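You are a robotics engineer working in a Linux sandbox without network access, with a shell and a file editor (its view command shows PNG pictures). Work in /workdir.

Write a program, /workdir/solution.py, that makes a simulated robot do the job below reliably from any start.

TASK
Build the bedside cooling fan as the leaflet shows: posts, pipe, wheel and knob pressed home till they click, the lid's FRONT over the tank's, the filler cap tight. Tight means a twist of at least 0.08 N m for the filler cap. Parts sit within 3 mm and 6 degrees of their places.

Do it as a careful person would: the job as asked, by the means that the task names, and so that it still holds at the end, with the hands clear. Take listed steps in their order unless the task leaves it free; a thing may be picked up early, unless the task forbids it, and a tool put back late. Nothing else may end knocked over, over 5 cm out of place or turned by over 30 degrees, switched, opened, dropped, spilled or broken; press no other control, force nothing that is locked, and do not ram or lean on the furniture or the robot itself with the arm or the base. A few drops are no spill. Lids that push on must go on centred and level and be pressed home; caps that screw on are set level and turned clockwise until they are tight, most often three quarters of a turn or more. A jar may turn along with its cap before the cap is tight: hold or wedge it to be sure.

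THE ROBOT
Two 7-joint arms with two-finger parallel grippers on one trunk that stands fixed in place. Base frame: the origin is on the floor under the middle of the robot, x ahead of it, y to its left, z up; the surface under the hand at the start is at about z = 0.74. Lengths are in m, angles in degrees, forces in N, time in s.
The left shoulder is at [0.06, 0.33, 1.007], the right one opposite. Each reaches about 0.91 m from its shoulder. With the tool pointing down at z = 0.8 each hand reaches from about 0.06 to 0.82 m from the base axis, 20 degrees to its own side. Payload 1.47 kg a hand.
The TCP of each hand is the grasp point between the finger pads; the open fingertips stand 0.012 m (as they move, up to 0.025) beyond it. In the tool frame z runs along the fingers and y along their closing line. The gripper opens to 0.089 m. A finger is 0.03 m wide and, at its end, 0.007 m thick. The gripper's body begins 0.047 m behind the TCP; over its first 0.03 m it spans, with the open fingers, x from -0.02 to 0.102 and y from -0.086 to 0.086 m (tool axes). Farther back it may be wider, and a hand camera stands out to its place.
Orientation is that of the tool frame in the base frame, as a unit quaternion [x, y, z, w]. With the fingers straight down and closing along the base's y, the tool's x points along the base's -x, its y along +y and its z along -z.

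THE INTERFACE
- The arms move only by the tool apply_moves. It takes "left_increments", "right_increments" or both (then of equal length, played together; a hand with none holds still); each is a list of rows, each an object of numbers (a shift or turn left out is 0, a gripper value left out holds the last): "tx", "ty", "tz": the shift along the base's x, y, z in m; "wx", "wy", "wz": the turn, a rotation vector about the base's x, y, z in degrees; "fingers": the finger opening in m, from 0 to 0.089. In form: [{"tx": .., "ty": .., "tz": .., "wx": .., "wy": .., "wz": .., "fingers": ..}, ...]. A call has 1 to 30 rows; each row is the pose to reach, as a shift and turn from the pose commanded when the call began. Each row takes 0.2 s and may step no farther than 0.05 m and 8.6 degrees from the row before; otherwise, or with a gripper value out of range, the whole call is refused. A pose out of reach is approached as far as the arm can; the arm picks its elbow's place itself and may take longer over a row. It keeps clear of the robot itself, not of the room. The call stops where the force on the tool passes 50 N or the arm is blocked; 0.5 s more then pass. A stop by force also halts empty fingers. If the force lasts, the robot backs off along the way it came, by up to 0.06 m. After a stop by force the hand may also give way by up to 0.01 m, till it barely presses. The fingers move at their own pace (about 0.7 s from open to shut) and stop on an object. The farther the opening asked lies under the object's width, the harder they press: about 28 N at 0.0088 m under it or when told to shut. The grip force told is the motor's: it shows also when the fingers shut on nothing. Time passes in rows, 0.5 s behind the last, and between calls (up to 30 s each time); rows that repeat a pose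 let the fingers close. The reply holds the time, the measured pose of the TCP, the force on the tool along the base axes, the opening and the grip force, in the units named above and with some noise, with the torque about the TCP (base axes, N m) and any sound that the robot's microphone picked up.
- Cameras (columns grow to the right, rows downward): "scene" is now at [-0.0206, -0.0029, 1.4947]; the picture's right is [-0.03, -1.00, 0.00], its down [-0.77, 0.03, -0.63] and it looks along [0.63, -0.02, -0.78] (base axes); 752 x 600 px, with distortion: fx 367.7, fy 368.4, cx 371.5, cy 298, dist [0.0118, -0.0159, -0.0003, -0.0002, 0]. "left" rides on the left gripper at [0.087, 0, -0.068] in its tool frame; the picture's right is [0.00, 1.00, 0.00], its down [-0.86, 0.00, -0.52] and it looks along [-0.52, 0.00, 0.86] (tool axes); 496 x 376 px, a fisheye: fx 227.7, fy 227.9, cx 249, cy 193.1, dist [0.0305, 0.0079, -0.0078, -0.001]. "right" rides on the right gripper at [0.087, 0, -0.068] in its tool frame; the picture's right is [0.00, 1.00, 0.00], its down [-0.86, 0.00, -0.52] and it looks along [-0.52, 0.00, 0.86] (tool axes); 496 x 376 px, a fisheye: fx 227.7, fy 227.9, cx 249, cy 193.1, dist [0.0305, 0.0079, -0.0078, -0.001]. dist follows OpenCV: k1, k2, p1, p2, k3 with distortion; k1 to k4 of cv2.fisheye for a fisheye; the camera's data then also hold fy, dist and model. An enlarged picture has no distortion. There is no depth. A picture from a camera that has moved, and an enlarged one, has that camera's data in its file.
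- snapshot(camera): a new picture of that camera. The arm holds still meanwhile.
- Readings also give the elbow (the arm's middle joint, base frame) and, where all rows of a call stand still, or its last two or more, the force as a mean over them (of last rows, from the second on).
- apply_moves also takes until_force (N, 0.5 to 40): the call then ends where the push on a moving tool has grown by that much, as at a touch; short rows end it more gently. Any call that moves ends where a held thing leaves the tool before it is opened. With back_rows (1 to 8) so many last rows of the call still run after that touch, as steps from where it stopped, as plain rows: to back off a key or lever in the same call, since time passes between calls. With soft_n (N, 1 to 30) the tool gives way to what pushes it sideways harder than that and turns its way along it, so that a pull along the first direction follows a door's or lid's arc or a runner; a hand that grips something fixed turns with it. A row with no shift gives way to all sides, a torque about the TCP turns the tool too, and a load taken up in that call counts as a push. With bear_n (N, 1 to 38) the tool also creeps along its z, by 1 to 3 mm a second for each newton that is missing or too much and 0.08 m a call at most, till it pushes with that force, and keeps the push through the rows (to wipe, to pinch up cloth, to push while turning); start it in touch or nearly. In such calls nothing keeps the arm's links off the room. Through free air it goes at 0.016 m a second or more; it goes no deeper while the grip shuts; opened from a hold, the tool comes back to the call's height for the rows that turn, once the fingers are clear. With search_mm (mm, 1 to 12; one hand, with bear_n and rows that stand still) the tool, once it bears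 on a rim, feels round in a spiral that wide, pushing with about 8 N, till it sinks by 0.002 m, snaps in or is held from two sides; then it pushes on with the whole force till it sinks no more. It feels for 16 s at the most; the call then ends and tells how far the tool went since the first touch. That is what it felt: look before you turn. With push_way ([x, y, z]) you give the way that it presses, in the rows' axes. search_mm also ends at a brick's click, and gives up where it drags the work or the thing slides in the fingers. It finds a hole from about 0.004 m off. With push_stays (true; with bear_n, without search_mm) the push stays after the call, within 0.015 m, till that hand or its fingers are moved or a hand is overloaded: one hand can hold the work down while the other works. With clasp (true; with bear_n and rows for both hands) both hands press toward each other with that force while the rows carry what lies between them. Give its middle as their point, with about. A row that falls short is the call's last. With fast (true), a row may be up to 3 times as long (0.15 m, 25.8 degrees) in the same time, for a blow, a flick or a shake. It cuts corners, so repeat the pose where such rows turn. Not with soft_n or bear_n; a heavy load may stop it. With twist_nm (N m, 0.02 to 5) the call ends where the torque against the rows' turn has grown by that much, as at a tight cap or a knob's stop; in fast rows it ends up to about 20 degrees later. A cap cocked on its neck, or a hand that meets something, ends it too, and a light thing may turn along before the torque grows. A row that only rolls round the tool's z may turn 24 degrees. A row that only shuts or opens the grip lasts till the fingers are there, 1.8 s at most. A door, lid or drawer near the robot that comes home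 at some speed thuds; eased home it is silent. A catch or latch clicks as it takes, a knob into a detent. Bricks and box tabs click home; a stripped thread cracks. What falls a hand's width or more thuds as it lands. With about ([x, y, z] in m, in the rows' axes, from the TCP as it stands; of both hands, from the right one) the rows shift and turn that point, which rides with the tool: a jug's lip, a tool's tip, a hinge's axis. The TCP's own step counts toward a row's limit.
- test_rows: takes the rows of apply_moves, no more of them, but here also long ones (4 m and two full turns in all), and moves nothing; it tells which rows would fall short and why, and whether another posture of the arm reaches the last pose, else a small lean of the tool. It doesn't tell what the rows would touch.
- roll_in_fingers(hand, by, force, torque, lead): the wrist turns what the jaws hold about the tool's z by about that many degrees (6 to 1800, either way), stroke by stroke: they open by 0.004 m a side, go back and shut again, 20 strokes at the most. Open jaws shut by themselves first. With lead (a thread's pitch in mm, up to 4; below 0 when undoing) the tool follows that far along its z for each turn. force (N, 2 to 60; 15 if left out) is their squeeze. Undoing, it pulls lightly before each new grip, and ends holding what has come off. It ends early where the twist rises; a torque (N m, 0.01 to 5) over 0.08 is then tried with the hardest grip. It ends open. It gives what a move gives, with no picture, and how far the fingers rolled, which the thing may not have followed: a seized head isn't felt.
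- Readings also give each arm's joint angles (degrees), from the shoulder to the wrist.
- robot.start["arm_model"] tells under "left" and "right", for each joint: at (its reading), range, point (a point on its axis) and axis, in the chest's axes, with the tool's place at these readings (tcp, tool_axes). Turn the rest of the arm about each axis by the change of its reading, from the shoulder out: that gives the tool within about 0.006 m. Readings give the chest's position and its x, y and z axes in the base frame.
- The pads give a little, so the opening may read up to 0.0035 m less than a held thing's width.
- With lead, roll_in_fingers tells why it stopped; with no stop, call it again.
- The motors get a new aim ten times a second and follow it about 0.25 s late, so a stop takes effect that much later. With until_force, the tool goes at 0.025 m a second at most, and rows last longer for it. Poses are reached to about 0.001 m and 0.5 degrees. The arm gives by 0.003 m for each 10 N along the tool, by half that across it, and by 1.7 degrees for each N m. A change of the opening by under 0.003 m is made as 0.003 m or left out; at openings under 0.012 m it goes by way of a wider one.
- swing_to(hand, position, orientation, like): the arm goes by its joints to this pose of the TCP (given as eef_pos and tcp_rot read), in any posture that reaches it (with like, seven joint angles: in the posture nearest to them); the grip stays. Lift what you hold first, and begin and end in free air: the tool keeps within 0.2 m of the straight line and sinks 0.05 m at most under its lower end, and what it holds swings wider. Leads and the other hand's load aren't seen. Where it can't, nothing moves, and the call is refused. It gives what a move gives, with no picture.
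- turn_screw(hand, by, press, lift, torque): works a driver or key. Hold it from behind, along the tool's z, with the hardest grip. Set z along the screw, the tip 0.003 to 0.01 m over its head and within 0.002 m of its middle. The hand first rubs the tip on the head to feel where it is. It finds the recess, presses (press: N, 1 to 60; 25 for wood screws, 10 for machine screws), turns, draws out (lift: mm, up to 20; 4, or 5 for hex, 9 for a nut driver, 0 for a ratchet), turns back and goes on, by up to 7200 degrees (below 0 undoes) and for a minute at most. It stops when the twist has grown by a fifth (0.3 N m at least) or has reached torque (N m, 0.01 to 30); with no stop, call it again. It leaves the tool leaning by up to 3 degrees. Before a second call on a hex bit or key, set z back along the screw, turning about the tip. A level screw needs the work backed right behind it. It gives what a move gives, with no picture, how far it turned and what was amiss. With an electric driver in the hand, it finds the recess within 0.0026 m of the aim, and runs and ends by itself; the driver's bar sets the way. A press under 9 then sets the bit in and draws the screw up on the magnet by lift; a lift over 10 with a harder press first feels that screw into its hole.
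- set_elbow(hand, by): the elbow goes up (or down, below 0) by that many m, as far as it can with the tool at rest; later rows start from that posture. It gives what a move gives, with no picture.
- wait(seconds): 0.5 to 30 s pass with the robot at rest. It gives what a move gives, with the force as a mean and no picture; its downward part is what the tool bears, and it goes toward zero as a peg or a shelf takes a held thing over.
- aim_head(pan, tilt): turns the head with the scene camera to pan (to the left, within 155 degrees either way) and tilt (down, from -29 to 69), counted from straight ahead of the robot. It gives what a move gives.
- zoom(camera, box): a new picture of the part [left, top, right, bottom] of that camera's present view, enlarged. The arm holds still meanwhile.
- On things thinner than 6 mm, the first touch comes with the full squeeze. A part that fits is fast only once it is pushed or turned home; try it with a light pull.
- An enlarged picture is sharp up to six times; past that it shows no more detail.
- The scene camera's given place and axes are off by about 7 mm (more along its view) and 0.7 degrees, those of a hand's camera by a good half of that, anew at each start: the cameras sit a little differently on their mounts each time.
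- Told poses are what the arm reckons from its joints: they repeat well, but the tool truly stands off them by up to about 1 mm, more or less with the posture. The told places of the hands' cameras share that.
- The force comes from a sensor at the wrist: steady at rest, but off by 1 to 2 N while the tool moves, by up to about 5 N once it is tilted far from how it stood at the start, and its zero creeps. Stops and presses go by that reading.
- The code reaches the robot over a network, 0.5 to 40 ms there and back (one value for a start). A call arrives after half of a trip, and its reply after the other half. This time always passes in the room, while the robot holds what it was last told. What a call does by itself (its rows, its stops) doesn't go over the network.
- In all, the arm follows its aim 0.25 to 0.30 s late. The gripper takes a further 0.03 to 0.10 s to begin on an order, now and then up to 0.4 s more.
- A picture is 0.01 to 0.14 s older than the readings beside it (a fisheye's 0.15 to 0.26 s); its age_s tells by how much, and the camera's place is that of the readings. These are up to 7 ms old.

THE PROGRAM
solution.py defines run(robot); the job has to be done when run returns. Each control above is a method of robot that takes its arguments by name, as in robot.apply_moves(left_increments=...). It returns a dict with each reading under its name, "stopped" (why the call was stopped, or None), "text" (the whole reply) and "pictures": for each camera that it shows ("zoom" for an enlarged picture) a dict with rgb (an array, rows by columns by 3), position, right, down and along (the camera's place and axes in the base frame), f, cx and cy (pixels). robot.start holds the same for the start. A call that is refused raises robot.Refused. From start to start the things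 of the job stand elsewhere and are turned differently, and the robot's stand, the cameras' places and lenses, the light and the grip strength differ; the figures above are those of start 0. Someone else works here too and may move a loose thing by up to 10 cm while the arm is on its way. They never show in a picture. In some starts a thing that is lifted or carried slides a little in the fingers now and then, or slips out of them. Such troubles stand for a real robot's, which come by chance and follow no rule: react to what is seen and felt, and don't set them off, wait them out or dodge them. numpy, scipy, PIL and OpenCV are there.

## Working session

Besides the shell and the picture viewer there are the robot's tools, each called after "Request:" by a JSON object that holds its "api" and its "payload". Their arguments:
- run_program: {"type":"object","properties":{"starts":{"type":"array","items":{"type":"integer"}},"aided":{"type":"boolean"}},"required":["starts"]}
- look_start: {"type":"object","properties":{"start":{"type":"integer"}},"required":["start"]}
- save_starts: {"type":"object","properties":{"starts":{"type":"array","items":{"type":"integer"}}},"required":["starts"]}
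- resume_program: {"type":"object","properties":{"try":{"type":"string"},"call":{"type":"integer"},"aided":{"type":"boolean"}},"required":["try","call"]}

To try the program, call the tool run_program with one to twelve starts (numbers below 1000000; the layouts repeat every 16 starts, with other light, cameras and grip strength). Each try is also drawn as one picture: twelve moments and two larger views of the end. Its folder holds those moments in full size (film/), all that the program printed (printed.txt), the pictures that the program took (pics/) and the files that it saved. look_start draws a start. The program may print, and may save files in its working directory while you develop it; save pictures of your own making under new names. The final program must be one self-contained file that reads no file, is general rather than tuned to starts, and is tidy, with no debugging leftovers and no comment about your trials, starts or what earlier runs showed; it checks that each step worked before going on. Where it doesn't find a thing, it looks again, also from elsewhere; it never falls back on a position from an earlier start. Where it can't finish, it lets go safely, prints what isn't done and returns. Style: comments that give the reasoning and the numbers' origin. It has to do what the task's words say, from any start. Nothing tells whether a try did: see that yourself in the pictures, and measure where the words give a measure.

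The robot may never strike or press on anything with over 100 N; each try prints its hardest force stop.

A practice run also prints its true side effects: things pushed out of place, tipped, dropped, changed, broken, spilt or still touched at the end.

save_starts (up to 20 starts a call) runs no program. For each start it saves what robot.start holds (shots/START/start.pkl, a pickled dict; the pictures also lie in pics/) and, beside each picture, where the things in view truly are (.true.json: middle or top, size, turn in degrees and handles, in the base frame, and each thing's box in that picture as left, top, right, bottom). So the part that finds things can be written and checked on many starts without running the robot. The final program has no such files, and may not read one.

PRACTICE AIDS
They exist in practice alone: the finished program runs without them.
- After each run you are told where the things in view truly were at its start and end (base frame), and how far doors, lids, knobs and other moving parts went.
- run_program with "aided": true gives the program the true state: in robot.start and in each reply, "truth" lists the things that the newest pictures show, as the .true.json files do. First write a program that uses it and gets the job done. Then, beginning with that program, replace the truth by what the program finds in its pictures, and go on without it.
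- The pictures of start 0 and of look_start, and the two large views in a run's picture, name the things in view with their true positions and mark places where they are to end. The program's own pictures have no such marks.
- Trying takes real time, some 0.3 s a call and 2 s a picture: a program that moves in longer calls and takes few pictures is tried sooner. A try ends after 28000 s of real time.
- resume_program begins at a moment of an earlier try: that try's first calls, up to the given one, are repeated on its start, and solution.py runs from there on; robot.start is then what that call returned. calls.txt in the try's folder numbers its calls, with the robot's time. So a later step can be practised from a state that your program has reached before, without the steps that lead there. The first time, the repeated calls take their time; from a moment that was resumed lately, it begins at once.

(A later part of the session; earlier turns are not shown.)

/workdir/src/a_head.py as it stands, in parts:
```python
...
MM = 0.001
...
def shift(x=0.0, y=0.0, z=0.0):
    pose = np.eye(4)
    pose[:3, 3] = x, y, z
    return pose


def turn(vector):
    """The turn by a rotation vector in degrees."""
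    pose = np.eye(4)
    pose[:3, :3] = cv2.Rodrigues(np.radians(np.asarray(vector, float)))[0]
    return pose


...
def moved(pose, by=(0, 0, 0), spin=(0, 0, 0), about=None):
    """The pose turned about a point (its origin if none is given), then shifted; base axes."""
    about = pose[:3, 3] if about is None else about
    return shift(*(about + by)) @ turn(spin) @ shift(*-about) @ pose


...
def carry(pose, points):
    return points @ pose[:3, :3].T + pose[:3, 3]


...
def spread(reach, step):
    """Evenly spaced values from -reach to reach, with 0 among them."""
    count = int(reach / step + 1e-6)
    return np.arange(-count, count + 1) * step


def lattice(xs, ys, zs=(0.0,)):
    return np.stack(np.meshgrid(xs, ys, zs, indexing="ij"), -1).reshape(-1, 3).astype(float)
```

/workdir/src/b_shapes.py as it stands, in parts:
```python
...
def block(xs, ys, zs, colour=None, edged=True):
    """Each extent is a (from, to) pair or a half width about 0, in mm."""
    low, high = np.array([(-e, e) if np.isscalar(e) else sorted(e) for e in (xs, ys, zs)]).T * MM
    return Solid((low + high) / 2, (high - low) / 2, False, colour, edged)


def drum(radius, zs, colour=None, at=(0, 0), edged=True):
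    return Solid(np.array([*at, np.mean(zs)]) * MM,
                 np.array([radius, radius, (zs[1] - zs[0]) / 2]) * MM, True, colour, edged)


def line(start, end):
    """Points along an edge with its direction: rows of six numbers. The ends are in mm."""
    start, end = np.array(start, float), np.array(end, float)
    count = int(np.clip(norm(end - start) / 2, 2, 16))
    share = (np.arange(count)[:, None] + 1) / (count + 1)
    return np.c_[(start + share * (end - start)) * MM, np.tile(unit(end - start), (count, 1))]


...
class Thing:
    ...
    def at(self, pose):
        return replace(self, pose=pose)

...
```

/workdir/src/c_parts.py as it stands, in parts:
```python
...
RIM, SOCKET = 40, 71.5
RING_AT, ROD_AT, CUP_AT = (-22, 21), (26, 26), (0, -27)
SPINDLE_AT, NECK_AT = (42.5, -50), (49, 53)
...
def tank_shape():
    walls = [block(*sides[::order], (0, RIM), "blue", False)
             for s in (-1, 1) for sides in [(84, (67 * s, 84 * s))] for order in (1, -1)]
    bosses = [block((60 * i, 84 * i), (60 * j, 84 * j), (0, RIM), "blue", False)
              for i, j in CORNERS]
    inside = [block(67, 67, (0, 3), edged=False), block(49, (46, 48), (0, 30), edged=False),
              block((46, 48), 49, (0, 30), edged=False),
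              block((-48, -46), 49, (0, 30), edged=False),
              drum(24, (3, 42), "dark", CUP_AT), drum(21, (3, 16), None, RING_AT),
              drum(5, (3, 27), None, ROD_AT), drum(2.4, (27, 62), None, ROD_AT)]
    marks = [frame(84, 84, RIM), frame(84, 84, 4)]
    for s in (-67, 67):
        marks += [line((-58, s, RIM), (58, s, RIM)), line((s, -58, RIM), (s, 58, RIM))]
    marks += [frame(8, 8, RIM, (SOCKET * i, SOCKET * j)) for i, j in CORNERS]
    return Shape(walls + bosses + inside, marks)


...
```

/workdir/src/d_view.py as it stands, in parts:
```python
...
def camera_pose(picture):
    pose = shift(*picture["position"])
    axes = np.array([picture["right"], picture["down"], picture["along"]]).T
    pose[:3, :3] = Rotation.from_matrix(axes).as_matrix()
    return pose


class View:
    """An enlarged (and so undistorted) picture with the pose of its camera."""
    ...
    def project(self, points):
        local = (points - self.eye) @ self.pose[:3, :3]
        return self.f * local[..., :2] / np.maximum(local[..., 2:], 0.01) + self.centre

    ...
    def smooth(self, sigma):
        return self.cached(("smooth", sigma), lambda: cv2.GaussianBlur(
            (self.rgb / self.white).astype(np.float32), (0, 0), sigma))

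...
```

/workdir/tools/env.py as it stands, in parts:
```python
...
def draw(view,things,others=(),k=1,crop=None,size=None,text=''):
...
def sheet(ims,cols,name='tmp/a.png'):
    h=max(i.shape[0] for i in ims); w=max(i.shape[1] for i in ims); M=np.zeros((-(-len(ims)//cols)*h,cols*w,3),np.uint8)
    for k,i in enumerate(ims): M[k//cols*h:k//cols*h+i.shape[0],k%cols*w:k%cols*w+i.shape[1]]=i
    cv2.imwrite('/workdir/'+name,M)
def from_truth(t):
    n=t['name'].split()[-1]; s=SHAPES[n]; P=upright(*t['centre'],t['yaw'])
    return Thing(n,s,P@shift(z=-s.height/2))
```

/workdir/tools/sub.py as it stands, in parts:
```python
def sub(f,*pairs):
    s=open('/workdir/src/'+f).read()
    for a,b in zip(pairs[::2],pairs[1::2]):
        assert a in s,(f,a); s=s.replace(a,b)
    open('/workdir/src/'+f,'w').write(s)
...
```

```bash
cd /workdir && cat src/h_bench.py src/i_job.py
```

```text
# ---------------------------------------------------------------------------------------------
# What is where
# ---------------------------------------------------------------------------------------------

# A model that lies on its thing has a likeness of 0.65 to 0.9; on other things it stays under 0.5.
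SEEN, SURE = 0.52, 0.68
# The colours of the table and of the tank's rim as shares of the lid's white.
WOOD, RIM_BLUE = (0.52, 0.39, 0.31), (0.55, 0.79, 1.01)
# How far a pose may be off (mm, degrees) for a thing that stands on the table or in a guide.
ON_TABLE, IN_GUIDE = (4, 4, 0.7, 0.2, 0.2, 2), (2, 2, 1.5, 1.5, 1.5, 1.5)


def yaws(reach, step):
    return [yaw * Z for yaw in spread(reach, step)]


def levelled(thing):
    """The thing set squarely on the table, if it was seen about so."""
    if tilt_of(thing.pose) > 3 or abs(thing.pose[2, 3] - TABLE) > 0.01:
        return thing
    return thing.at(upright(*thing.pose[:2, 3], yaw=yaw_of(thing.pose)))


def surroundings(thing, margin):
    return (thing.corners[:, None] + lattice((-margin, margin), (-margin, margin))).reshape(-1, 3)


def measure(views, thing, others):
    """The thing as close views show it, if it is within 25 mm of where it was thought to be."""
    round_and_upright = thing.shape.drums[0] and tilt_of(thing.pose) < 10
    spins = yaws(0 if round_and_upright else 6, 3)
    on_table = levelled(thing) is not thing and thing.pose[2, 3] < TABLE + 3 * MM
    if on_table and thing.name != "pipe":  # the pipe may stand on its peg
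        thing = locate(views, thing, others, (25, 25, 0), ON_TABLE, spins=spins)[0]
        thing, likeness = locate(views, levelled(thing), others, (4, 4, 0), ON_TABLE)
    else:
        # Low things may be what it rests on, and their places are only roughly known.
        others = [piece for piece in pieces_of(others) if "rack" not in piece.name]
        thing = locate(views, thing, others, (20, 20, 0), ON_TABLE, spins=spins)[0]
        tilts = lattice(spread(2, 2), spread(2, 2))
        thing, likeness = locate(views, thing, others, (5, 5, 6), (2, 2, 2, 2, 2, 2), spins=tilts)
    return thing if likeness > SEEN else None


class Bench:
    """The robot's arms, and all things on the table as they were last seen."""

    def __init__(self, robot):
        self.robot = robot
        self.arms = [Arm(robot, "left"), Arm(robot, "right")]
        kit = [part("leaflet"), part("tank"), part("lid"), *RACKS, *map(part, (
            "basket", "float", "knob", "cap", "wheel", "motor", "pump", "pipe"))]
        self.order = [thing.name for thing in kit] + ["pad", "panel", "grille", "post"]
        self.things, self.missing = {}, {thing.name: thing for thing in kit}
        self.table, self.scene_correction = None, np.eye(4)

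    @property
    def tank(self):
        return self.things["tank"]

    def note(self, thing):
        self.things[thing.name] = thing
        self.missing.pop(thing.name, None)

    def besides(self, *names):
        return [thing for name, thing in self.things.items() if name not in names]

    def use(self, arm):
        """The arms don't avoid each other, so only one is over the table at a time."""
        for other in self.arms:
            if other is not arm:
                other.park(self.besides())
        return arm

    def scene(self):
        """The whole table from the head, with both arms out of the way."""
        self.use(None)
        picture = self.robot.start["pictures"]["scene"]
        wide, tiles = View(picture, camera_pose(picture), 1), []
        for y in (0.45, -0.45, 0):
            pixels = wide.project(lattice((0.32, 0.97), (y - 0.26, y + 0.26), (TABLE, TABLE + 0.08)))
            box = np.clip([pixels.min(0), pixels.max(0)], 0, wide.size).astype(int)
            tiles.append(self.robot.zoom(camera="scene", box=box.ravel().tolist())["pictures"]["zoom"])
        picture = stitch(tiles)
        view = View(picture, self.scene_correction @ camera_pose(picture), 1)
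        view.white = view.median(lattice(0.65 + spread(0.2, 0.02), spread(0.5, 0.02), [TABLE])) / WOOD
        return view

    def survey(self):
        """Finds every thing anew, the large and plain ones first so that they mislead no search."""
        view = self.scene()
        self.table = Table(view)
        known, self.things = self.things, {}
        self.missing.update(known)
        for name in (name for name in self.order if name in self.missing):
            thing, likeness = self.missing[name], 0
            if name in known:
                thing, likeness = locate([view], thing, self.besides(), (12, 12, 0), ON_TABLE)
            self.seek(view, thing, likeness)

    def seek(self, view, thing, likeness=0):
        """Notes the thing where the view shows it best, if it beats its present likeness."""
        pose = thing.pose
        for rests in rests_of(thing):
            if likeness < SURE or thing.name == "pipe":
                better, found = find(view, thing, self.besides(thing.name), rests, self.table)
                if better > likeness:
                    likeness, pose = better, found
        if likeness > SEEN:
            self.note(levelled(thing.at(pose)))

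    def vantage(self, arm, point, twist=0, lean=0, back=(0.03, 0, 0.17)):
        """A free pose in reach from which the hand's camera faces the point."""
        place = arm.polar(shift(*point) @ DOWN)[:3]
        tools = np.array([shift(z=rise) @ arm.from_polar(*place, 0, -lean - more, twist)
                          @ shift(*-np.array(back))
                          for rise in (0, 0.03, 0.07) for more in range(0, 50, 5)])
        good = ((arm.posture(tools)[2] < 0.9)
                & (arm.room(tools, hand_balls(0.089), self.besides()) > 0.9))
        if not good.any():
            raise Trouble(f"the {arm.side} hand has nowhere to look from")
        return tools[good.argmax()]

    def require(self, name):
        """Looks for a missing thing again: from the head, then from above with both hands."""
        if name in self.missing:
            self.survey()
        for y, x in itertools.product((0.1, 0.4, -0.1, -0.4), (0.55, 0.75)):
            if name in self.missing:
                arm, spot = self.use(self.arms[y < 0]), np.array([x, y, TABLE])
                arm.travel(self.vantage(arm, spot, 0, 15, (-0.05, 0, 0.3)), self.besides(), 0.089)
                self.seek(arm.look(spot + lattice((-0.2, 0.2), (-0.22, 0.22))), self.missing[name])
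        if name in self.missing:
            raise Trouble(f"the {name} is nowhere to be seen")

    def calibrate(self, arm):
        """Finds how the hand's camera sits on its mount, from five views of the tank's rim."""
        views, sightings = [], []
        for twist, lean, back in ((0, 35, (0, 0, 0.17)), (-80, 5, (0, -0.04, 0.16)),
                                  (0, 5, (0.05, 0.06, 0.16)), (0, 5, (0.05, -0.06, 0.16)),
                                  (80, 5, (0, 0.04, 0.16))):
            goal = self.vantage(self.use(arm), carry(self.tank.pose, RIM * MM * Z), twist, lean, back)
            arm.travel(goal, self.besides(), 0.089)
            view = arm.look(carry(self.tank.pose, lattice((-0.11, 0.11), (-0.11, 0.11), [0.04])))
            tank = locate([view], self.tank, [], (40, 40, 10), IN_GUIDE, spins=yaws(3, 3))[0]
            tank, likeness = locate([view], tank, [], (6, 6, 8), (3, 3, 4, 1, 1, 1))
            if likeness < SEEN:
                raise Trouble("the tank is not where it was")
            self.note(tank.at(upright(*tank.pose[:2, 3], yaw=yaw_of(tank.pose))))
            points, normals = view.visible_edges(tank, self.besides("tank"))
            pixels, local = view.project(points), carry(tank.inward, points)
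            gaps, found = view.nearest_edges(pixels, normals, 2)
            rim = found & (abs(local[:, :2]).max(1) > 0.083) & (local[:, 2] > 0.03)
            views.append(view)
            sightings.append((view.pose, local[rim], (pixels + normals * gaps[:, None])[rim],
                              normals[rim]))
            arm.white = view.median(carry(tank.pose, frame(76, 76, RIM)[:, :3])) / RIM_BLUE

        def unpack(x):
            return shift(*x[:3] * MM) @ turn(x[3:6]), moved(self.tank.pose, x[6:9] * MM, x[9] * Z)

        def misses(x):
            correction, pose = unpack(x)
            rows = [[5 * x[8]]]  # the table's height is known, the camera's along the tool hardly
            for view, (told, local, pixels, normals) in zip(views, sightings):
                view.pose = told @ correction
                rows.append(((view.project(carry(pose, local)) - pixels) * normals).sum(1))
            return np.hstack(rows)

        result = least_squares(misses, least_squares(misses, np.zeros(10)).x, loss="soft_l1")
        if np.quantile(abs(result.fun), 0.8) > 0.8:  # pixels; a tank at rest gives about 0.3
            raise Trouble("the views of the tank disagree")
        arm.correction, pose = unpack(result.x)
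        self.note(self.tank.at(pose))

    def prepare(self):
        """Finds the kit, and brings all three cameras into line with the arms."""
        self.require("tank")
        if all(arm.correction is not None for arm in self.arms):
            return
        for arm in self.arms:
            if arm.correction is None:
                self.calibrate(arm)
        seen, likeness = locate([self.scene()], self.tank, [], (40, 40, 0), ON_TABLE, spins=yaws(2, 2))
        if likeness > SEEN:
            self.scene_correction = self.tank.pose @ levelled(seen).inward
            for thing in self.besides("tank"):
                self.note(levelled(thing.at(self.scene_correction @ thing.pose)))


# ---------------------------------------------------------------------------------------------
# The job
# ---------------------------------------------------------------------------------------------

# Flat pads leave a part three ways to move: along the tool's x and z, and round its y.
IN_HAND = (3, 0.7, 3, 0.5, 3, 0.5)
HARDEST_FIT = 38  # N; push fits take 35 at most
# Where to try next if a part lands on the rim of its seat. The lead-ins catch about 1.5 mm.
FEELS = [np.zeros(3)] + [carry(turn(a * Z), radius * MM * X) for radius, count in ((1.5, 4), (3, 8))
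                         for a in np.arange(count) * 360 / count]


class Job(Bench):
    def __init__(self, robot):
        super().__init__(robot)
        self.plan = None  # of the part that was taken last

    def host(self, step):
        return next(piece for piece in self.tank.pieces if piece.name == step.host)

    def seat(self, step):
        return self.host(step).pose @ step.seat

    def headroom(self, step):
        """How high over its seat the part is clear of all that the tank holds."""
        return self.tank.corners[:, 2].max() + 0.015 - self.seat(step)[2, 3]

    def source(self, name):
        """The next part of this kind, and the things that stay behind when it is taken."""
        if name in self.things or name in self.missing:
            self.require(name)
            return self.things[name], self.besides(name)
        rack = next(rack.name for rack in RACKS if any(slot.name == name for slot in rack.load))
        self.require(rack)
        rack = self.things[rack]
        slot = next(slot for slot in rack.load if slot.name == name)
        rest = replace(rack, load=tuple(other for other in rack.load if other is not slot))
        return slot.at(rack.pose @ slot.pose), self.besides(rack.name) + [rest]

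    # Taking a part

    def plan_step(self, step, thing, others, arms):
        return plan_move(arms, thing, self.seat(step), others, self.headroom(step),
                         HANDLING[step.name].drop * MM)

    def stopover(self, step, thing, others):
        """A free place and pose on the table from which the part can go to its seat in one grip."""
        spots = lattice(np.arange(0.4, 0.66, 0.03), spread(0.45, 0.03), [TABLE + 0.005])
        space = np.minimum(gaps_to(others, spots, 0, 0.13), self.table.margin(spots) + 0.02)
        spots = spots[np.argsort(0.1 * norm(spots - (0.5, 0, TABLE)) - space)[:24:4]]
        rests = lying(thing)[::5] if thing.name == "pipe" else [upright(0, 0)] + lying(thing)[::5]
        best = (-np.inf, None)
        for spot, rest in itertools.product(spots, rests):
            pose = shift(*spot[:2]) @ rest
            second = self.plan_step(step, thing.at(pose), others, self.arms)
            if second and second.merit > best[0]:
                first = plan_move(self.arms, thing, pose, others, LIFT, 2 * MM)
                if first and min(first.merit + 0.7, second.merit) > best[0]:
                    best = min(first.merit + 0.7, second.merit), pose
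            if best[0] > GOOD_PLAN + 0.3:
                break
        return best

    def inspect(self, plan, thing, others):
        """Measures the part from close by. Flat and lying ones need a second view from aside."""
        arm, everything = self.use(plan.arm), others + [thing]
        front = plan.source @ plan.grip @ shift(z=-STAND_BACK)
        stands = [front @ shift(z=-0.06) if thing.name == "lid" else front]
        if thing.name in ("pad", "panel", "grille", "pipe") or tilt_of(thing.pose) > 10:
            sides = np.array([shift(z=0.03) @ front @ shift(x, y)
                              for x in (0, -0.04) for y in (0.075, -0.075)])
            sight = [len(thing.corners) - sum(first_hit(others, eye, thing.corners - eye) < 1)
                     for eye in (sides @ MOUNT)[:, :3, 3]]
            free = (arm.posture(sides)[2] < 1) & (arm.room(sides, hand_balls(0.089), everything) > 0.7)
            if free.any():
                stands.insert(0, sides[np.argmax(free * (1 + np.array(sight)))])
        views = []
        for stand in stands:
            arm.travel(stand, everything, min(HANDLING[thing.name].width * MM + 0.04, 0.089))
            views.append(arm.look(surroundings(thing, 0.02)))
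        thing = measure(views, thing, others)
        if thing is None:
            raise Trouble("it is not where it was")
        return thing

    def take(self, plan, thing, others):
        arm, width = plan.arm, HANDLING[thing.name].width * MM
        tool = plan.source @ plan.grip
        arm.travel(tool @ shift(z=-STAND_BACK), others + [thing], width + TAKING_PLAY)
        arm.settle(tool @ shift(z=-0.045))
        if arm.feel_to(tool) > 3 * MM:
            raise Trouble("the fingers met something on their way")
        arm.settle(tool)
        arm.fingers(0)
        if abs(arm.opening - width) > 3 * MM:
            arm.fingers(width + TAKING_PLAY)
            raise Trouble("the fingers missed it")
        arm.held, self.plan = thing.at(inverse(plan.grip)), plan
        self.things = {other.name: other for other in others}

    def fetch(self, step):
        """Takes the step's part in a grip that suits its seat, putting it down once if need be."""
        for _ in range(3):
            thing, others = self.source(step.name)
            plan, stop = self.plan_step(step, thing, others, self.arms), None
            if (plan is None or plan.merit < GOOD_PLAN) and thing.shape.size[0] < 0.06:
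                merit, pose = self.stopover(step, thing, others)
                if merit > (plan.merit + 0.3 if plan else -np.inf):
                    stop = pose

            def choose(arms):
                found = (self.plan_step(step, thing, others, arms) if stop is None
                         else plan_move(arms, thing, stop, others, LIFT, 2 * MM))
                if found is None:
                    raise OutOfReach("no grip suits both its place and its seat")
                return found

            plan = choose(self.arms)
            thing = self.inspect(plan, thing, others)
            if step.name in self.things:
                self.note(thing)
            self.take(choose([plan.arm]), thing, others)
            plan.arm.glide(shift(z=LIFT) @ plan.arm.pose, 0.01)
            self.check_hold()
            if stop is None:
                return
            self.put_down(self.plan.target)
        raise Trouble("it could not be brought into a good grip")

    def check_hold(self):
        arm = self.plan.arm
        if abs(arm.opening - HANDLING[arm.held.name].width * MM) > 3 * MM:
            raise Trouble("it has slipped")

    def let_go(self, arm):
        """Opens, notes where the part was left, and draws the hand back."""
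        thing, arm.held = arm.held.at(arm.pose @ arm.held.pose), None
        self.note(thing)
        arm.fingers(HANDLING[thing.name].width * MM + LEAVING_PLAY)
        arm.glide(arm.pose @ shift(z=-0.045), 0.01)

    def put_down(self, pose):
        arm = self.plan.arm
        tool = pose @ arm.held.inward
        arm.travel(shift(z=LIFT) @ tool, self.besides())
        self.check_hold()
        arm.settle(shift(z=0.03) @ tool, arm.held.pose[:3, 3])
        arm.feel_to(shift(z=-3 * MM) @ tool)
        self.let_go(arm)

    # Fitting it

    def sight_host(self, view, step, in_the_way, reach):
        """Measures the tank in this view, then the part of it that bears the seat."""
        others = in_the_way + self.besides("tank", step.name)
        tank, likeness = locate([view], levelled(self.tank), others, (reach, reach, 0), ON_TABLE,
                                spins=yaws(reach / 4, 1.5))
        if likeness < SEEN:
            raise Trouble("the tank is not where it was")
        self.note(tank)
        if step.host != "tank":
            rest = replace(tank, load=tuple(p for p in tank.load if p.name != step.host))
            host = locate([view], self.host(step), others + [rest], (2, 2, 0), ON_TABLE)[0]
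            self.note(replace(rest, load=rest.load + (host.at(tank.inward @ host.pose),)))

    def aim(self, step, reach):
        """Measures the part in the fingers and its seat in one picture."""
        arm = self.plan.arm
        self.check_hold()
        held = arm.held.at(arm.pose @ arm.held.pose)
        mouth = shift(z=HANDLING[step.name].entry * MM) @ self.seat(step)
        view = arm.look(np.vstack([held.corners, carry(mouth, lattice((-0.07, 0.07), (-0.07, 0.07)))]))
        pads = arm.pose @ shift(z=fingertip(arm.opening) - 0.01)
        held, likeness = locate([view], held, [], (reach / 2, 0, reach), IN_HAND, pads,
                                [angle * Y for angle in spread(reach * 0.8, 1)])
        if likeness > SEEN:
            arm.held = held.at(inverse(arm.pose) @ held.pose)
        if step.name != "lid":  # the lid hides the tank from the hand that carries it
            self.sight_host(view, step, [held], reach)

    def deliver(self, step):
        arm, handling = self.use(self.plan.arm), HANDLING[step.name]
        merits, targets = rate_end(arm, step.name, arm.held.inward[None], self.seat(step),
                                   self.besides(), LEAVING_PLAY, self.headroom(step),
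                                   (handling.drop + 2) * MM)
        if np.isinf(merits[0]):
            self.put_down(self.plan.source)
            raise OutOfReach("its seat cannot be reached in this grip")
        turned = inverse(self.seat(step)) @ targets[0]

        def tool(height):
            return shift(z=height) @ self.seat(step) @ turned @ arm.held.inward

        entry = handling.entry * MM
        arm.travel(tool(self.headroom(step)), self.besides())
        self.aim(step, 10)
        arm.settle(tool(self.headroom(step)))
        arm.feel_to(tool(entry + 7 * MM))
        self.aim(step, 3)
        arm.sounds = ""
        for aside in FEELS:
            arm.settle(shift(*aside) @ tool(entry + 4 * MM), arm.held.pose[:3, 3])
            arm.feel_to(shift(z=-entry - (4 + OVERRUN) * MM) @ arm.pose, step=0.002)
            if (arm.pose - tool(entry))[2, 3] < -3 * MM:
                break
        else:
            raise Trouble("it does not find its way in")
        high = (arm.pose - tool(0))[2, 3]
        if handling.clicks:
            arm.press(HARDEST_FIT, high + 3 * MM, lambda: "click" in arm.sounds)
        elif high > (handling.drop + 2) * MM:
            arm.press(15, high)
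        if step.name == "cap":
            self.screw_down(arm)
        self.let_go(arm)

    def screw_down(self, arm):
        arm.call("roll_in_fingers", hand=arm.side, by=900, force=25, torque=0.15, lead=3)

    def confirm(self, step):
        """Looks at the part where it was left, and counts it to the fan if it sits right."""
        arm, thing = self.plan.arm, self.things[step.name]
        arm.glide(arm.pose @ shift(z=-0.025), opening=0.089)
        view = arm.look(surroundings(thing, 0.05))
        turned = turn(HANDLING[step.name].symmetry * Z * round(
            yaw_of(inverse(self.seat(step)) @ thing.pose) / HANDLING[step.name].symmetry))
        if step.name != "lid":
            self.sight_host(view, step, [thing], 6)
        seat = self.seat(step) @ turned
        thing, likeness = locate([view], thing.at(seat), self.besides(step.name), (4, 4, 0), IN_GUIDE)
        DEV("confirm", step.name, likeness, (inverse(self.seat(step)) @ thing.pose)[:3, 3] / MM, turn_between(seat, thing.pose), arm.sounds)
        if likeness < SEEN - 0.1:
            raise Trouble("it does not sit in its seat")
        del self.things[step.name]
        self.note(replace(self.tank, load=self.tank.load + (thing.at(self.tank.inward @ seat),)))

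    # Making room

    def draw_tank_near(self):
        """Slides the tank to where both hands reach over it, upright and with a tall part."""
        self.survey()
        self.require("tank")
        tank, others = self.tank, self.besides("tank")
        outline, tops = frame(84, 84, 5)[:, :3], frame(SOCKET, SOCKET, 0)[:, :3]
        moves = lattice(spread(0.28, 0.01), spread(0.16, 0.01), spread(30, 10))
        moves = moves[(moves[:, 0] < 0.015) & (moves[:, 0] + tank.pose[0, 3] > 0.44)]

        def slid(move, share=1):
            return moved(tank.pose, (*move[:2] * share, 0), move[2] * share * Z)

        def awkwardness(pose):
            # The left hand brings the tall parts, so it counts more than the right.
            left, right = (norm((carry(pose, tops) - arm.shoulder)[:, :2]).max() for arm in self.arms)
            return max(left, right - 0.06, 0.58) + 0.0003 * abs(wrap(yaw_of(pose), 90))

        def is_free(move):
            edges = np.array([carry(slid(move, share), outline) for share in np.linspace(0, 1, 9)])
            gaps = gaps_to(others, edges, 0, 0.03).min(1)
            return (self.table.margin(edges[-1]).min() > 0.01 and gaps[-1] > 0.02
                    and gaps.min() > min(0.012, gaps[0] - MM))

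        prices = np.array([awkwardness(slid(move)) + 0.02 * norm(move[:2]) for move in moves])
        better = np.argsort(prices)[:sum(prices < awkwardness(tank.pose) - 0.02)]
        move = next(filter(is_free, moves[better]), None)
        if move is None:
            return
        goal, plans = slid(move), []
        for arm in self.arms:
            holds, prices = grips("tank")
            merits, sources = rate_end(arm, "tank", holds, tank.pose, self.besides(), LEAVING_PLAY, 0, 0)
            k = np.argmax(merits - prices)
            plans.append(Plan(merits[k] - prices[k], arm, tank.inward @ sources[k] @ holds[k],
                              tank.pose, goal))
        plan = max(plans, key=lambda plan: plan.merit)
        if np.isinf(plan.merit):
            return
        tank = self.inspect(plan, tank, others)
        self.note(tank)
        self.take(replace(plan, source=tank.pose), tank, others)
        plan.arm.glide(goal @ tank.inward @ plan.arm.pose, 0.005, until_force=12)
        self.let_go(plan.arm)
        self.survey()

    # The whole

    def carry_out(self, step):
        """Does one step, with a fresh look and a new try after each mishap."""
        for tries_left in reversed(range(6)):
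            try:
                self.prepare()
                if not (self.plan and self.plan.arm.held):
                    if self.far_tank:
                        self.draw_tank_near()
                        self.far_tank = False
                    self.fetch(step)
                self.deliver(step)
                self.confirm(step)
                return
            except (Trouble, self.robot.Refused) as trouble:
                print(f"{step.name}: {trouble}")
                if not tries_left:
                    raise
                self.far_tank |= isinstance(trouble, OutOfReach)
                self.back_off()
                self.survey()

    def back_off(self):
        for arm in (arm for arm in self.arms if not arm.parked):
            if arm.held and arm.opening < HANDLING[arm.held.name].width * MM - 3 * MM:
                self.note(arm.held.at(self.plan.source))
                arm.held = None
            arm.glide(shift(z=0.05) @ arm.pose if arm.held else arm.pose @ shift(z=-0.05), 0.01)


def run(robot):
    job = Job(robot)
    for number, step in enumerate(STEPS):
        job.far_tank = step.name == "pad" and STEPS[number - 1].name != "pad"
        try:
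            job.carry_out(step)
        except (Trouble, robot.Refused):
            print("Not done:", ", ".join(step.name for step in STEPS[number:]))
            return
    job.use(None)
    print("The fan is built.")
```

```bash
cd /workdir && cat src/z_dev.py tools/env.py tools/sub.py tools/mont.py tools/t11.py tools/t10.py; ls runs; ls runs/011_start28 | head -80
```

```text
# ======== DEV ONLY ========
import time as _time, pickle as _pickle, traceback as _tb
np.set_printoptions(precision=2, suppress=True, linewidth=220)
_LOG=open('log.txt','w'); _S=dict(clock=0,n=0,calls=0,t0=_time.time()); _OUT=[]
def DEV(*a): print('%6.1f c%d'%(_S['clock'],_S['calls']),*['%.2f'%v if isinstance(v,float) else v for v in a],file=_LOG,flush=True)
def _draw(view,thing,others,text):
    im=np.ascontiguousarray(view.rgb[...,::-1])
    pts,_=view.visible_edges(thing,others)
    for u in view.project(pts): cv2.circle(im,tuple(np.rint(u*16).astype(int).tolist()),10,(255,0,255),-1,cv2.LINE_AA,4)
    if im.shape[1]>800:
        c=np.clip(view.project(thing.middle).astype(int)-248,0,view.size-496); im=im[c[1]:c[1]+496,c[0]:c[0]+496].copy()
    cv2.putText(im,text,(3,16),0,0.55,(0,255,255),1); return im
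_locate=locate
def locate(views,thing,others,reach,freedom,axes=None,spins=((0,0,0),)):
    t0=_time.time(); r,l=_locate(views,thing,others,reach,freedom,axes,spins); _S['n']+=1
    R=np.eye(3) if axes is None else axes[:3,:3]
    DEV('  locate#%d'%_S['n'],thing.name,reach,'L',float(l),views[-1].likeness(r,others,np.zeros((1,3)),MM)[:,0],'d',(r.middle-thing.middle)@R/MM,turn_between(thing.pose,r.pose)@R,'at',r.pose[:3,3]/MM,'%.1fs'%(_time.time()-t0))
    cv2.imwrite('v%03d_%s.jpg'%(_S['n'],thing.name.replace(' ','')),np.hstack([_draw(v,r,others,'%d %s %.2f'%(_S['n'],thing.name,l))[:490] for v in views]),[1,85])
    return r,l
_find=find
def find(view,thing,others,rests,table):
    l,p=_find(view,thing,others,rests,table); DEV('  find',thing.name,len(rests),float(l),p[:3,3]/MM); return l,p
def _wrap(cls,name,show):
    f=getattr(cls,name)
    def g(self,*a,**k):
        show(self,*a,**k); return f(self,*a,**k)
    setattr(cls,name,g)
_wrap(Job,'carry_out',lambda s,st:DEV('=== STEP',st.name,'real %.0f'%(_time.time()-_S['t0'])))
_wrap(Job,'take',lambda s,p,t,o:DEV('take',t.name,p.arm.side,'merit',float(p.merit),'lean',float(np.degrees(np.arctan2(p.grip[2,0],-p.grip[2,2]))),p.grip[:3,3]/MM))
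for _n in('survey','calibrate','deliver','put_down','draw_tank_near','confirm','back_off'): _wrap(Job,_n,lambda s,*a,_n=_n,**k:DEV(_n))
_deliver=Job.deliver
def _d(self,step):
    _S['step']=step; return _deliver(self,step)
Job.deliver=_d
_wrap(Job,'let_go',lambda s,arm:DEV('let_go',arm.held.name,'foot in seat',(inverse(s.seat(_S['step']))@arm.pose@arm.held.pose)[:3,3]/MM if 'step' in _S else '',arm.sounds))
_wrap(Arm,'press',lambda s,f,t,*a:DEV('press',f,t/MM))
_wrap(Trouble,'__init__',lambda s,*a:DEV('!!! TROUBLE',*a))
class _Robot:
    def __init__(s,r): s.r=r; s.start=r.start; s.Refused=r.Refused
    def __getattr__(s,name):
        def f(**k):
            try: r=getattr(s.r,name)(**k)
            except s.r.Refused as e: DEV('!!! REFUSED',name,e); raise
            _S['calls']+=1; _S['clock']=r.get('clock',_S['clock'])
            h=k.get('hand') or next((x[:-11] for x in k if x.endswith('_increments')),None)
            extra={a:b for a,b in r.items() if not a.startswith(('left_','right_','chest','head','left joints','right joints','stopped','stops so')) and a not in('text','truth','pictures','clock')}
            if h and h+'_eef_pos' in r:
                DEV('    .',name[:5],h[0],len(k.get(h+'_increments',[])),'u' if 'until_force' in k else '',np.array(r[h+'_eef_pos'])*1e3,'F',r[h+'_contact_force'],'T',r[h+'_wrist_torque'],'w',r[h+'_width']*1e3,'J',np.rint(r[h+'_joint angles']).astype(int),(r['stopped'] or '')[8:110].replace('the force on the tool changed by as much as was asked','TOUCH').split(';')[0],extra or '')
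            elif extra and name!='zoom': DEV('    .',name,extra)
            if r.get('truth') and name=='zoom': DEV('    truth',[(t['name'].split()[-1],*[round(c*1e3) for c in t['centre']],t['yaw'],t['tilt']) for t in r['truth']])
            return r
        return f
_run=run
def run(robot):
    try: _run(_Robot(robot))
    except Exception: DEV(_tb.format_exc()); print(_tb.format_exc()[-600:])
    DEV('END real %.0f'%(_time.time()-_S['t0']))
"""exec the src files for offline work"""
import glob, pickle, time, sys
for _f in sorted(glob.glob('/workdir/src/[a-y]_*.py')): exec(compile(open(_f).read(),_f,'exec'))
np.set_printoptions(precision=2, suppress=True, linewidth=200)
def draw(view,things,others=(),k=1,crop=None,size=None,text=''):
    im=np.ascontiguousarray(view.rgb[...,::-1]); lo=np.zeros(2)
    if crop is not None:
        p=view.project(np.vstack([t.corners for t in things])); c=(p.min(0)+p.max(0))/2; h=(p.max(0)-p.min(0)).max()/2*crop
        k=size/(2*h); lo=c-h; im=cv2.warpAffine(im,np.array([[k,0,-lo[0]*k],[0,k,-lo[1]*k]]),(size,size),flags=cv2.INTER_CUBIC)
    elif k!=1: im=cv2.warpAffine(im,np.array([[k,0,0.],[0,k,0]]),tuple((view.size*k).astype(int)),flags=cv2.INTER_CUBIC)
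    for t in things:
        pts,_=view.visible_edges(t,[o for o in list(things)+list(others) if o is not t])
        for u in (view.project(pts)-lo)*k: cv2.circle(im,tuple(np.rint(u*16).astype(int)),12,(255,0,255),-1,cv2.LINE_AA,4)
    cv2.putText(im,text,(3,13),0,0.42,(0,255,255),1)
    return im
def sheet(ims,cols,name='tmp/a.png'):
    h=max(i.shape[0] for i in ims); w=max(i.shape[1] for i in ims); M=np.zeros((-(-len(ims)//cols)*h,cols*w,3),np.uint8)
    for k,i in enumerate(ims): M[k//cols*h:k//cols*h+i.shape[0],k%cols*w:k%cols*w+i.shape[1]]=i
    cv2.imwrite('/workdir/'+name,M)
def from_truth(t):
    n=t['name'].split()[-1]; s=SHAPES[n]; P=upright(*t['centre'],t['yaw'])
    return Thing(n,s,P@shift(z=-s.height/2))
def sub(f,*pairs):
    s=open('/workdir/src/'+f).read()
    for a,b in zip(pairs[::2],pairs[1::2]):
        assert a in s,(f,a); s=s.replace(a,b)
    open('/workdir/src/'+f,'w').write(s)
def between(f,a,b,new):
    s=open('/workdir/src/'+f).read(); i=s.index(a); j=s.index(b,i+1) if b else len(s)
    open('/workdir/src/'+f,'w').write(s[:i]+new+s[j:])
import sys, cv2, numpy as np
# mont.py out cols cellw files...
out, cols, w = sys.argv[1], int(sys.argv[2]), int(sys.argv[3])
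ims=[]
for f in sys.argv[4:]:
    im=cv2.imread(f); s=w/im.shape[1]
    im=cv2.resize(im,None,fx=s,fy=s,interpolation=cv2.INTER_AREA if s<1 else cv2.INTER_CUBIC)
    cv2.putText(im,f.split('/')[-1][:-4],(3,14),0,0.45,(0,255,255),1); ims.append(im)
h=max(i.shape[0] for i in ims); rows=(len(ims)+cols-1)//cols
M=np.zeros((rows*h,cols*w,3),np.uint8)
for k,i in enumerate(ims): M[k//cols*h:k//cols*h+i.shape[0],k%cols*w:k%cols*w+min(w,i.shape[1])]=i[:,:w]
cv2.imwrite(out,M)
from env import *
def world(d):
    L=pickle.load(open(glob.glob(f'runs/00[78]_start{d}')[0]+'/log.pkl','rb')); T=from_truth(L[-1]['truth'][0])
    F=dict(pickle.load(open(f'tmp/found{d}.pkl','rb'))); R={r.name:r for r in RACKS}
    c=(T.pose-F['tank'])[:3,3]*(1,1,0); W={}
    for n,P in F.items():
        P=moved(P,c)
        if n not in('pipe','leaflet'): P=upright(*P[:2,3],yaw=yaw_of(P))
        W[n]=(R.get(n) or part(n)).at(P)
    return W
if __name__=='__main__':
  class R: start={}
  arms=[Arm(R,'left'),Arm(R,'right')]
  for d in (17,18,19,20,21,23,24,25,28,29,30):
    W=world(d); o=[]; t0=time.time()
    for st in STEPS[:6]:
        t=W.pop(st.name); host=[p for p in W['tank'].pieces if p.name==st.host][0]; tgt=host.pose@st.seat; h=HANDLING[st.name]
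        p=plan_move(arms,t,tgt,list(W.values()),(h.entry+25)*MM,h.drop*MM)
        o.append(st.name+(' NONE' if p is None else ' %s %.0f %.2f'%(p.arm.side[0],np.degrees(np.arctan2(p.grip[0,2],-p.grip[2,2])),p.merit)))
        W['tank']=replace(W['tank'],load=W['tank'].load+(t.at(W['tank'].inward@tgt),))
    print(d,', '.join(o),'%.1fs'%(time.time()-t0))
from env import *
ims=[]
for d in sys.argv[1:]:
    L=pickle.load(open(glob.glob(f'runs/00[78]_start{d}')[0]+'/log.pkl','rb')); T=[l['pic'] for l in L if l['tag']=='tile']
    TT={t['name'].split()[-1]:t for t in L[-1]['truth']}
    p=stitch([T[0],T[2],T[1]]); v=View(p,camera_pose(p),np.ones(3))
    px=v.project(lattice(np.arange(.45,.85,.02),spread(.55,.02),[TABLE])).astype(int); v.white=np.median(v.rgb[px[:,1],px[:,0]],0)/(0.52,0.39,0.31)
    tb=Table(v); found=[]; o=[]; t00=time.time()
    for t in [part('leaflet'),part('tank'),part('lid'),*RACKS]+[part(n) for n in 'basket float knob cap wheel motor pump pipe'.split()]:
        t0=time.time(); m,P=find(v,t,found,standing(t),tb)
        if t.name=='pipe': m,P=max((m,P),find(v,t,found,lying(t),tb),key=lambda f:f[0])
        t=t.at(P); found.append(t)
        o.append('%s %.2f'%(t.name[:5],m)+(' [%.0f]'%(norm(t.middle-TT[t.name]['centre'])*1e3) if t.name in TT else '')+(' %.0fs'%(time.time()-t0) if time.time()-t0>1.5 else '')+(' yaw%.0f'%wrap(yaw_of(P)-TT[t.name]['yaw']) if t.name in('tank','lid') else ''))
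    print(d,', '.join(o),'%.0fs'%(time.time()-t00),flush=True)
    pickle.dump([(t.name,t.pose) for t in found],open(f'tmp/found{d}.pkl','wb'))
    ims.append(draw(v,found)[50:500,150:1500])
sheet(ims[:3],1)
002_start0
003_start0
004_start10
005_start10
006_start10
007_start17
007_start19
007_start21
007_start23
007_start29
007_start30
008_start18
008_start20
008_start24
008_start25
008_start28
009_start29
010_start29
011_start18
011_start28
calls.txt
film
film.png
log.txt
pics
printed.txt
solution.py
v001_tank.jpg
v002_tank.jpg
v003_tank.jpg
v004_tank.jpg
v005_tank.jpg
v006_tank.jpg
v007_tank.jpg
v008_tank.jpg
v009_tank.jpg
v010_tank.jpg
v011_tank.jpg
v012_tank.jpg
v013_tank.jpg
v014_tank.jpg
v015_tank.jpg
v016_tank.jpg
v017_tank.jpg
v018_tank.jpg
v019_tank.jpg
v020_tank.jpg
v021_tank.jpg
v022_basket.jpg
v023_basket.jpg
v024_basket.jpg
v025_tank.jpg
v026_basket.jpg
v027_tank.jpg
v028_tank.jpg
v029_basket.jpg
v030_pump.jpg
v031_pump.jpg
v032_pump.jpg
v033_tank.jpg
v034_basket.jpg
v035_pump.jpg
v036_tank.jpg
v037_basket.jpg
v038_tank.jpg
v039_basket.jpg
v040_pump.jpg
v041_float.jpg
v042_float.jpg
v043_float.jpg
v044_tank.jpg
v045_float.jpg
v046_tank.jpg
v047_tank.jpg
v048_float.jpg
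v049_motor.jpg
v050_motor.jpg
v051_motor.jpg
v052_tank.jpg
v053_motor.jpg
v054_tank.jpg
v055_tank.jpg
v056_motor.jpg
```

```bash
cd /workdir && python3 - <<'E'
import sys; sys.path.insert(0,'tools')
from sub import *
sub('c_parts.py','RING_AT, ROD_AT, CUP_AT = (-22, 21)','RING_AT, ROD_AT, CUP_AT = (-23.5, 24.5)',
 'block(67, 67, (0, 3), edged=False)','block(67, 67, (0, 8), edged=False)',
 'drum(24, (3, 42), "dark", CUP_AT), drum(21, (3, 16), None, RING_AT),\n              drum(5, (3, 27), None, ROD_AT), drum(2.4, (27, 62), None, ROD_AT)',
 'drum(24, (8, 42), "dark", CUP_AT), drum(21, (8, 20), None, RING_AT),\n              drum(5, (8, 32), None, ROD_AT), drum(2.4, (32, 62), None, ROD_AT)')
E
cat tools/t8.py tools/t6.py; ls tmp | head -50
```

```text
from env import *
cal=pickle.load(open('tmp/cal7.pkl','rb'))
names=sys.argv[1].split(','); ims=[]
LL={s:pickle.load(open(f'runs/008_start{s}/log.pkl','rb')) for s in (18,20,24,28)}
for n in names:
  for s,L in LL.items():
    TT=[from_truth(t) for t in L[-1]['truth']]
    for l in [l for l in L if l['tag'].endswith(n)][:1]:
        x=cal[s,l['hand']]
        v=View(l['pic'],camera_pose(l['pic'])@shift(*x[:3]*MM)@turn(x[3:6]),np.array([200.,200,190]))
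        T=[t for t in TT if t.name==n][0]
        m,P=search(v,T,[],[T.pose],lattice(spread(.006,.001),spread(.006,.001)),0.8*MM)
        P,sh=fit([v],T.at(P),[],[3,3,.5,2,2,1])
        print(n,s,l['hand'],'%.2f %.2f'%(m,sh),(P-T.pose)[:3,3]*1e3,x[6:9])
        ims.append(draw(v,[T.at(P)],crop=1.0,size=400,text=f'{n} {s}'))
sheet(ims,4)
from env import *
out={}; ims=[]
for s in (18,20,24,25,28):
  L=pickle.load(open(f'runs/008_start{s}/log.pkl','rb')); T=from_truth(L[-1]['truth'][0])
  for h in('left','right'):
    t0=time.time()
    V=[View(l['pic'],camera_pose(l['pic']),np.array([200.,200,200])) for l in L if l['tag']=='cal' and l['hand']==h]
    M=[];info=[]
    for v in V:
        m,P=search(v,T,[],[T.pose],lattice(spread(.014,.002),spread(.014,.002),spread(.009,.003)),1.2*MM)
        P,sh=fit([v],T.at(P),[],[3,3,4,1,1,1]); info.append((m,sh))
        pts,n=v.visible_edges(T.at(P),[]); px=v.project(pts); g,ok=v.nearest_edges(px,n,2)
        loc=carry(inverse(P),pts); ok&=(abs(loc[:,:2]).max(1)>0.083)&(loc[:,2]>0.03)
        M.append((loc[ok],(px+n*g[:,None])[ok],n[ok]))
    def res(x):
        r=[]
        for v,(loc,px,n) in zip(V,M):
            v.pose=v.told@shift(*x[:3]*MM)@turn(x[3:6]); P=moved(T.pose,x[6:9]*MM,x[9]*Z)
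            r.append(((v.project(carry(P,loc*[1+x[10]/83.8,1+x[10]/83.8,1]))-px)*n).sum(1))
        return np.hstack(r+[x[10:]*1e3])
    o=least_squares(res,np.zeros(11)); o=least_squares(res,o.x,loss="soft_l1",f_scale=0.3); x=o.x; out[s,h]=x
    print(s,h,'%.2f'%np.median(abs(o.fun)),x,np.array(info).min(0),'%.1fs'%(time.time()-t0))
    if s==18: ims.append(draw(V[1],[T.at(moved(T.pose,x[6:9]*MM,x[9]*Z))],k=1.5))
pickle.dump(out,open('tmp/cal7.pkl','wb')); sheet(ims,2)
a.png
b.png
cal10.pkl
cal10b.pkl
cal7.pkl
found17.pkl
found18.pkl
found19.pkl
found20.pkl
found21.pkl
found23.pkl
found24.pkl
found25.pkl
found28.pkl
found29.pkl
found30.pkl
lay0.png
lay1.png
o1.txt
o2.txt
```

```bash
cd /workdir && cat > tools/t12.py <<'E'
from env import *
cal=pickle.load(open('tmp/cal7.pkl','rb')); ims=[]
for s,h in ((18,'left'),(28,'right')):
    L=pickle.load(open(f'runs/008_start{s}/log.pkl','rb')); T=from_truth(L[-1]['truth'][0]); x=cal[s,h]
    T=T.at(moved(T.pose,x[6:9]*MM,x[9]*Z))
    for l in [l for l in L if l['tag']=='cal' and l['hand']==h][::2][:3]:
        v=View(l['pic'],camera_pose(l['pic'])@shift(*x[:3]*MM)@turn(x[3:6]),np.array([200.,200,190]))
        ims.append(draw(v,[T],crop=0.62,size=520))
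sheet(ims,3)
E
python3 tools/t12.py
```

```text
(no output)
```

View /workdir/tmp/a.png

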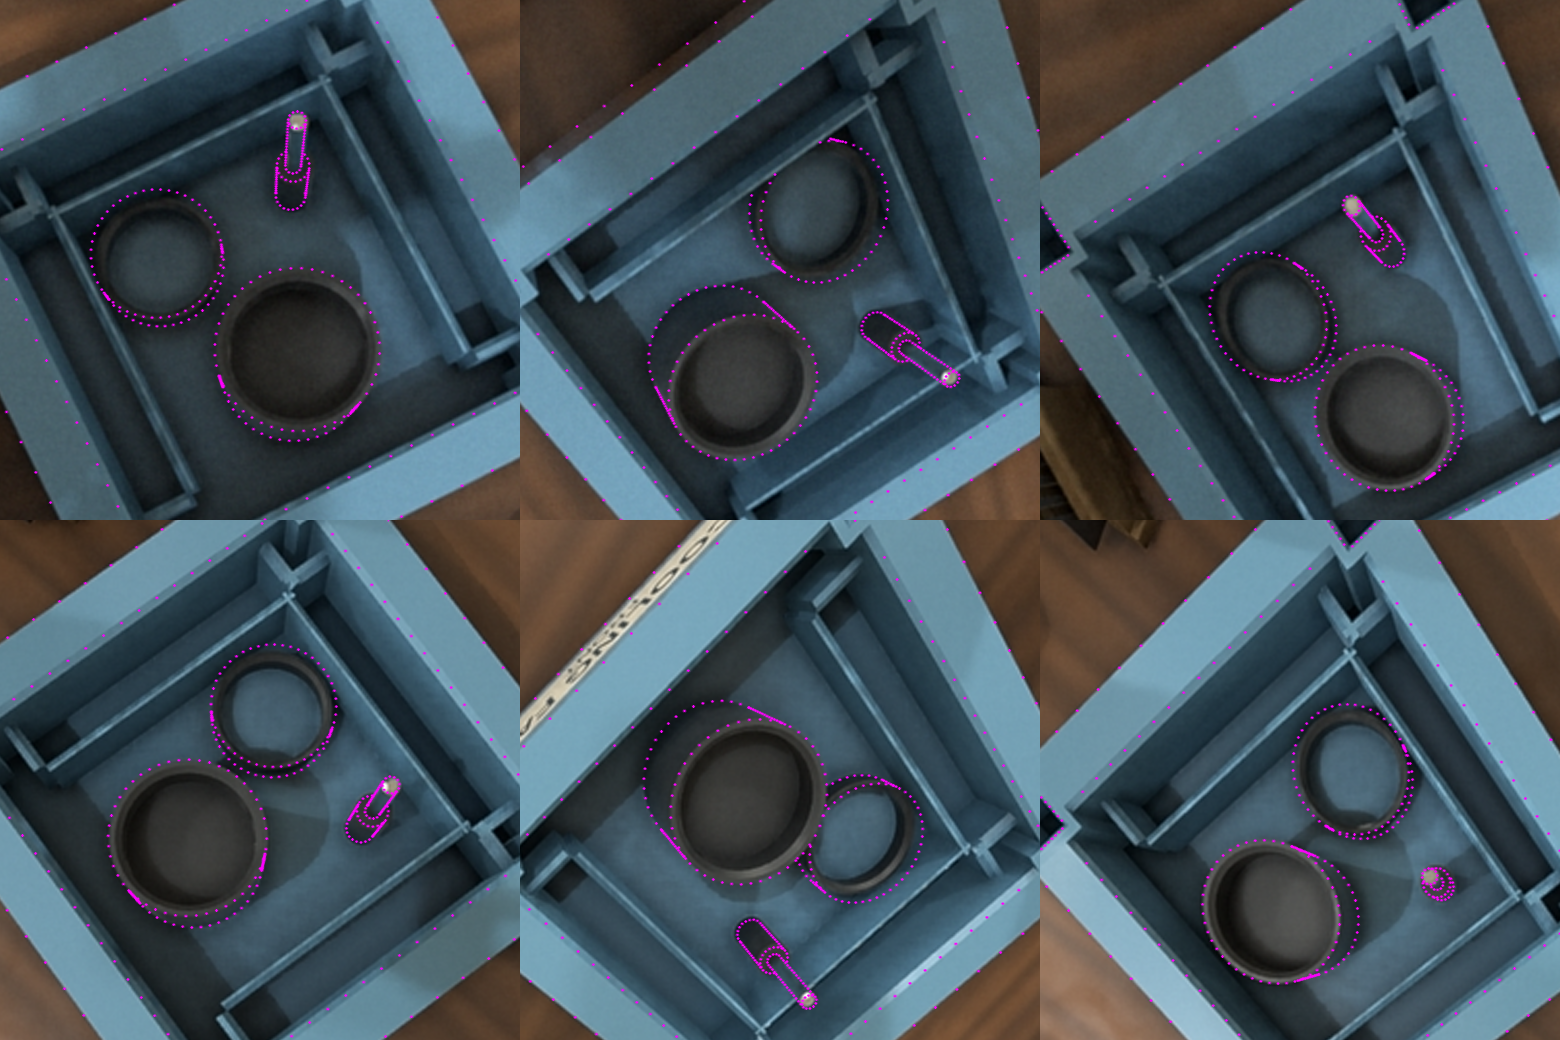

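```bash
cd /workdir && cat > tools/t13.py <<'E'
from env import *
cal=pickle.load(open('tmp/cal7.pkl','rb')); V=[]
for s in (18,20,24,25,28):
  L=pickle.load(open(f'runs/008_start{s}/log.pkl','rb'))
  for h in('left','right'):
    T=from_truth(L[-1]['truth'][0]); x=cal[s,h]; T=T.at(moved(T.pose,x[6:9]*MM,x[9]*Z))
    for l in [l for l in L if l['tag']=='cal' and l['hand']==h]:
        V.append((View(l['pic'],camera_pose(l['pic'])@shift(*x[:3]*MM)@turn(x[3:6]),np.array([200.,200,190])),T))
# mean gradient orthophoto at several heights
ims=[]
g=spread(0.09,0.00035)
for z in map(float,sys.argv[1:]):
    A=0
    P=lattice(g,g,[z*MM]).reshape(len(g),len(g),3).transpose(1,0,2)[::-1]
    for v,T in V:
        px=v.project(carry(T.pose,P)).astype(np.float32)
        im=np.log(cv2.remap(v.smooth(0.6),px,None,cv2.INTER_CUBIC,borderMode=cv2.BORDER_REPLICATE)+0.1)
        A=A+np.minimum(np.sqrt((cv2.Sobel(im,-1,1,0)**2+cv2.Sobel(im,-1,0,1)**2).sum(-1)),1.0)
    A=cv2.cvtColor(np.clip(A/len(V)*330,0,255).astype(np.uint8),cv2.COLOR_GRAY2BGR)
    for k in range(-80,81,20):
        u=int(round(k/0.35))+len(g)//2; cv2.line(A,(u,0),(u,8),(0,255,255)); cv2.line(A,(0,u),(8,u),(0,255,255))
    cv2.putText(A,str(z),(12,25),0,0.6,(0,255,255),1); ims.append(A)
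sheet(ims,3)
E
python3 tools/t13.py 8 14 18 24 30 40
```

```text
(no output)
```

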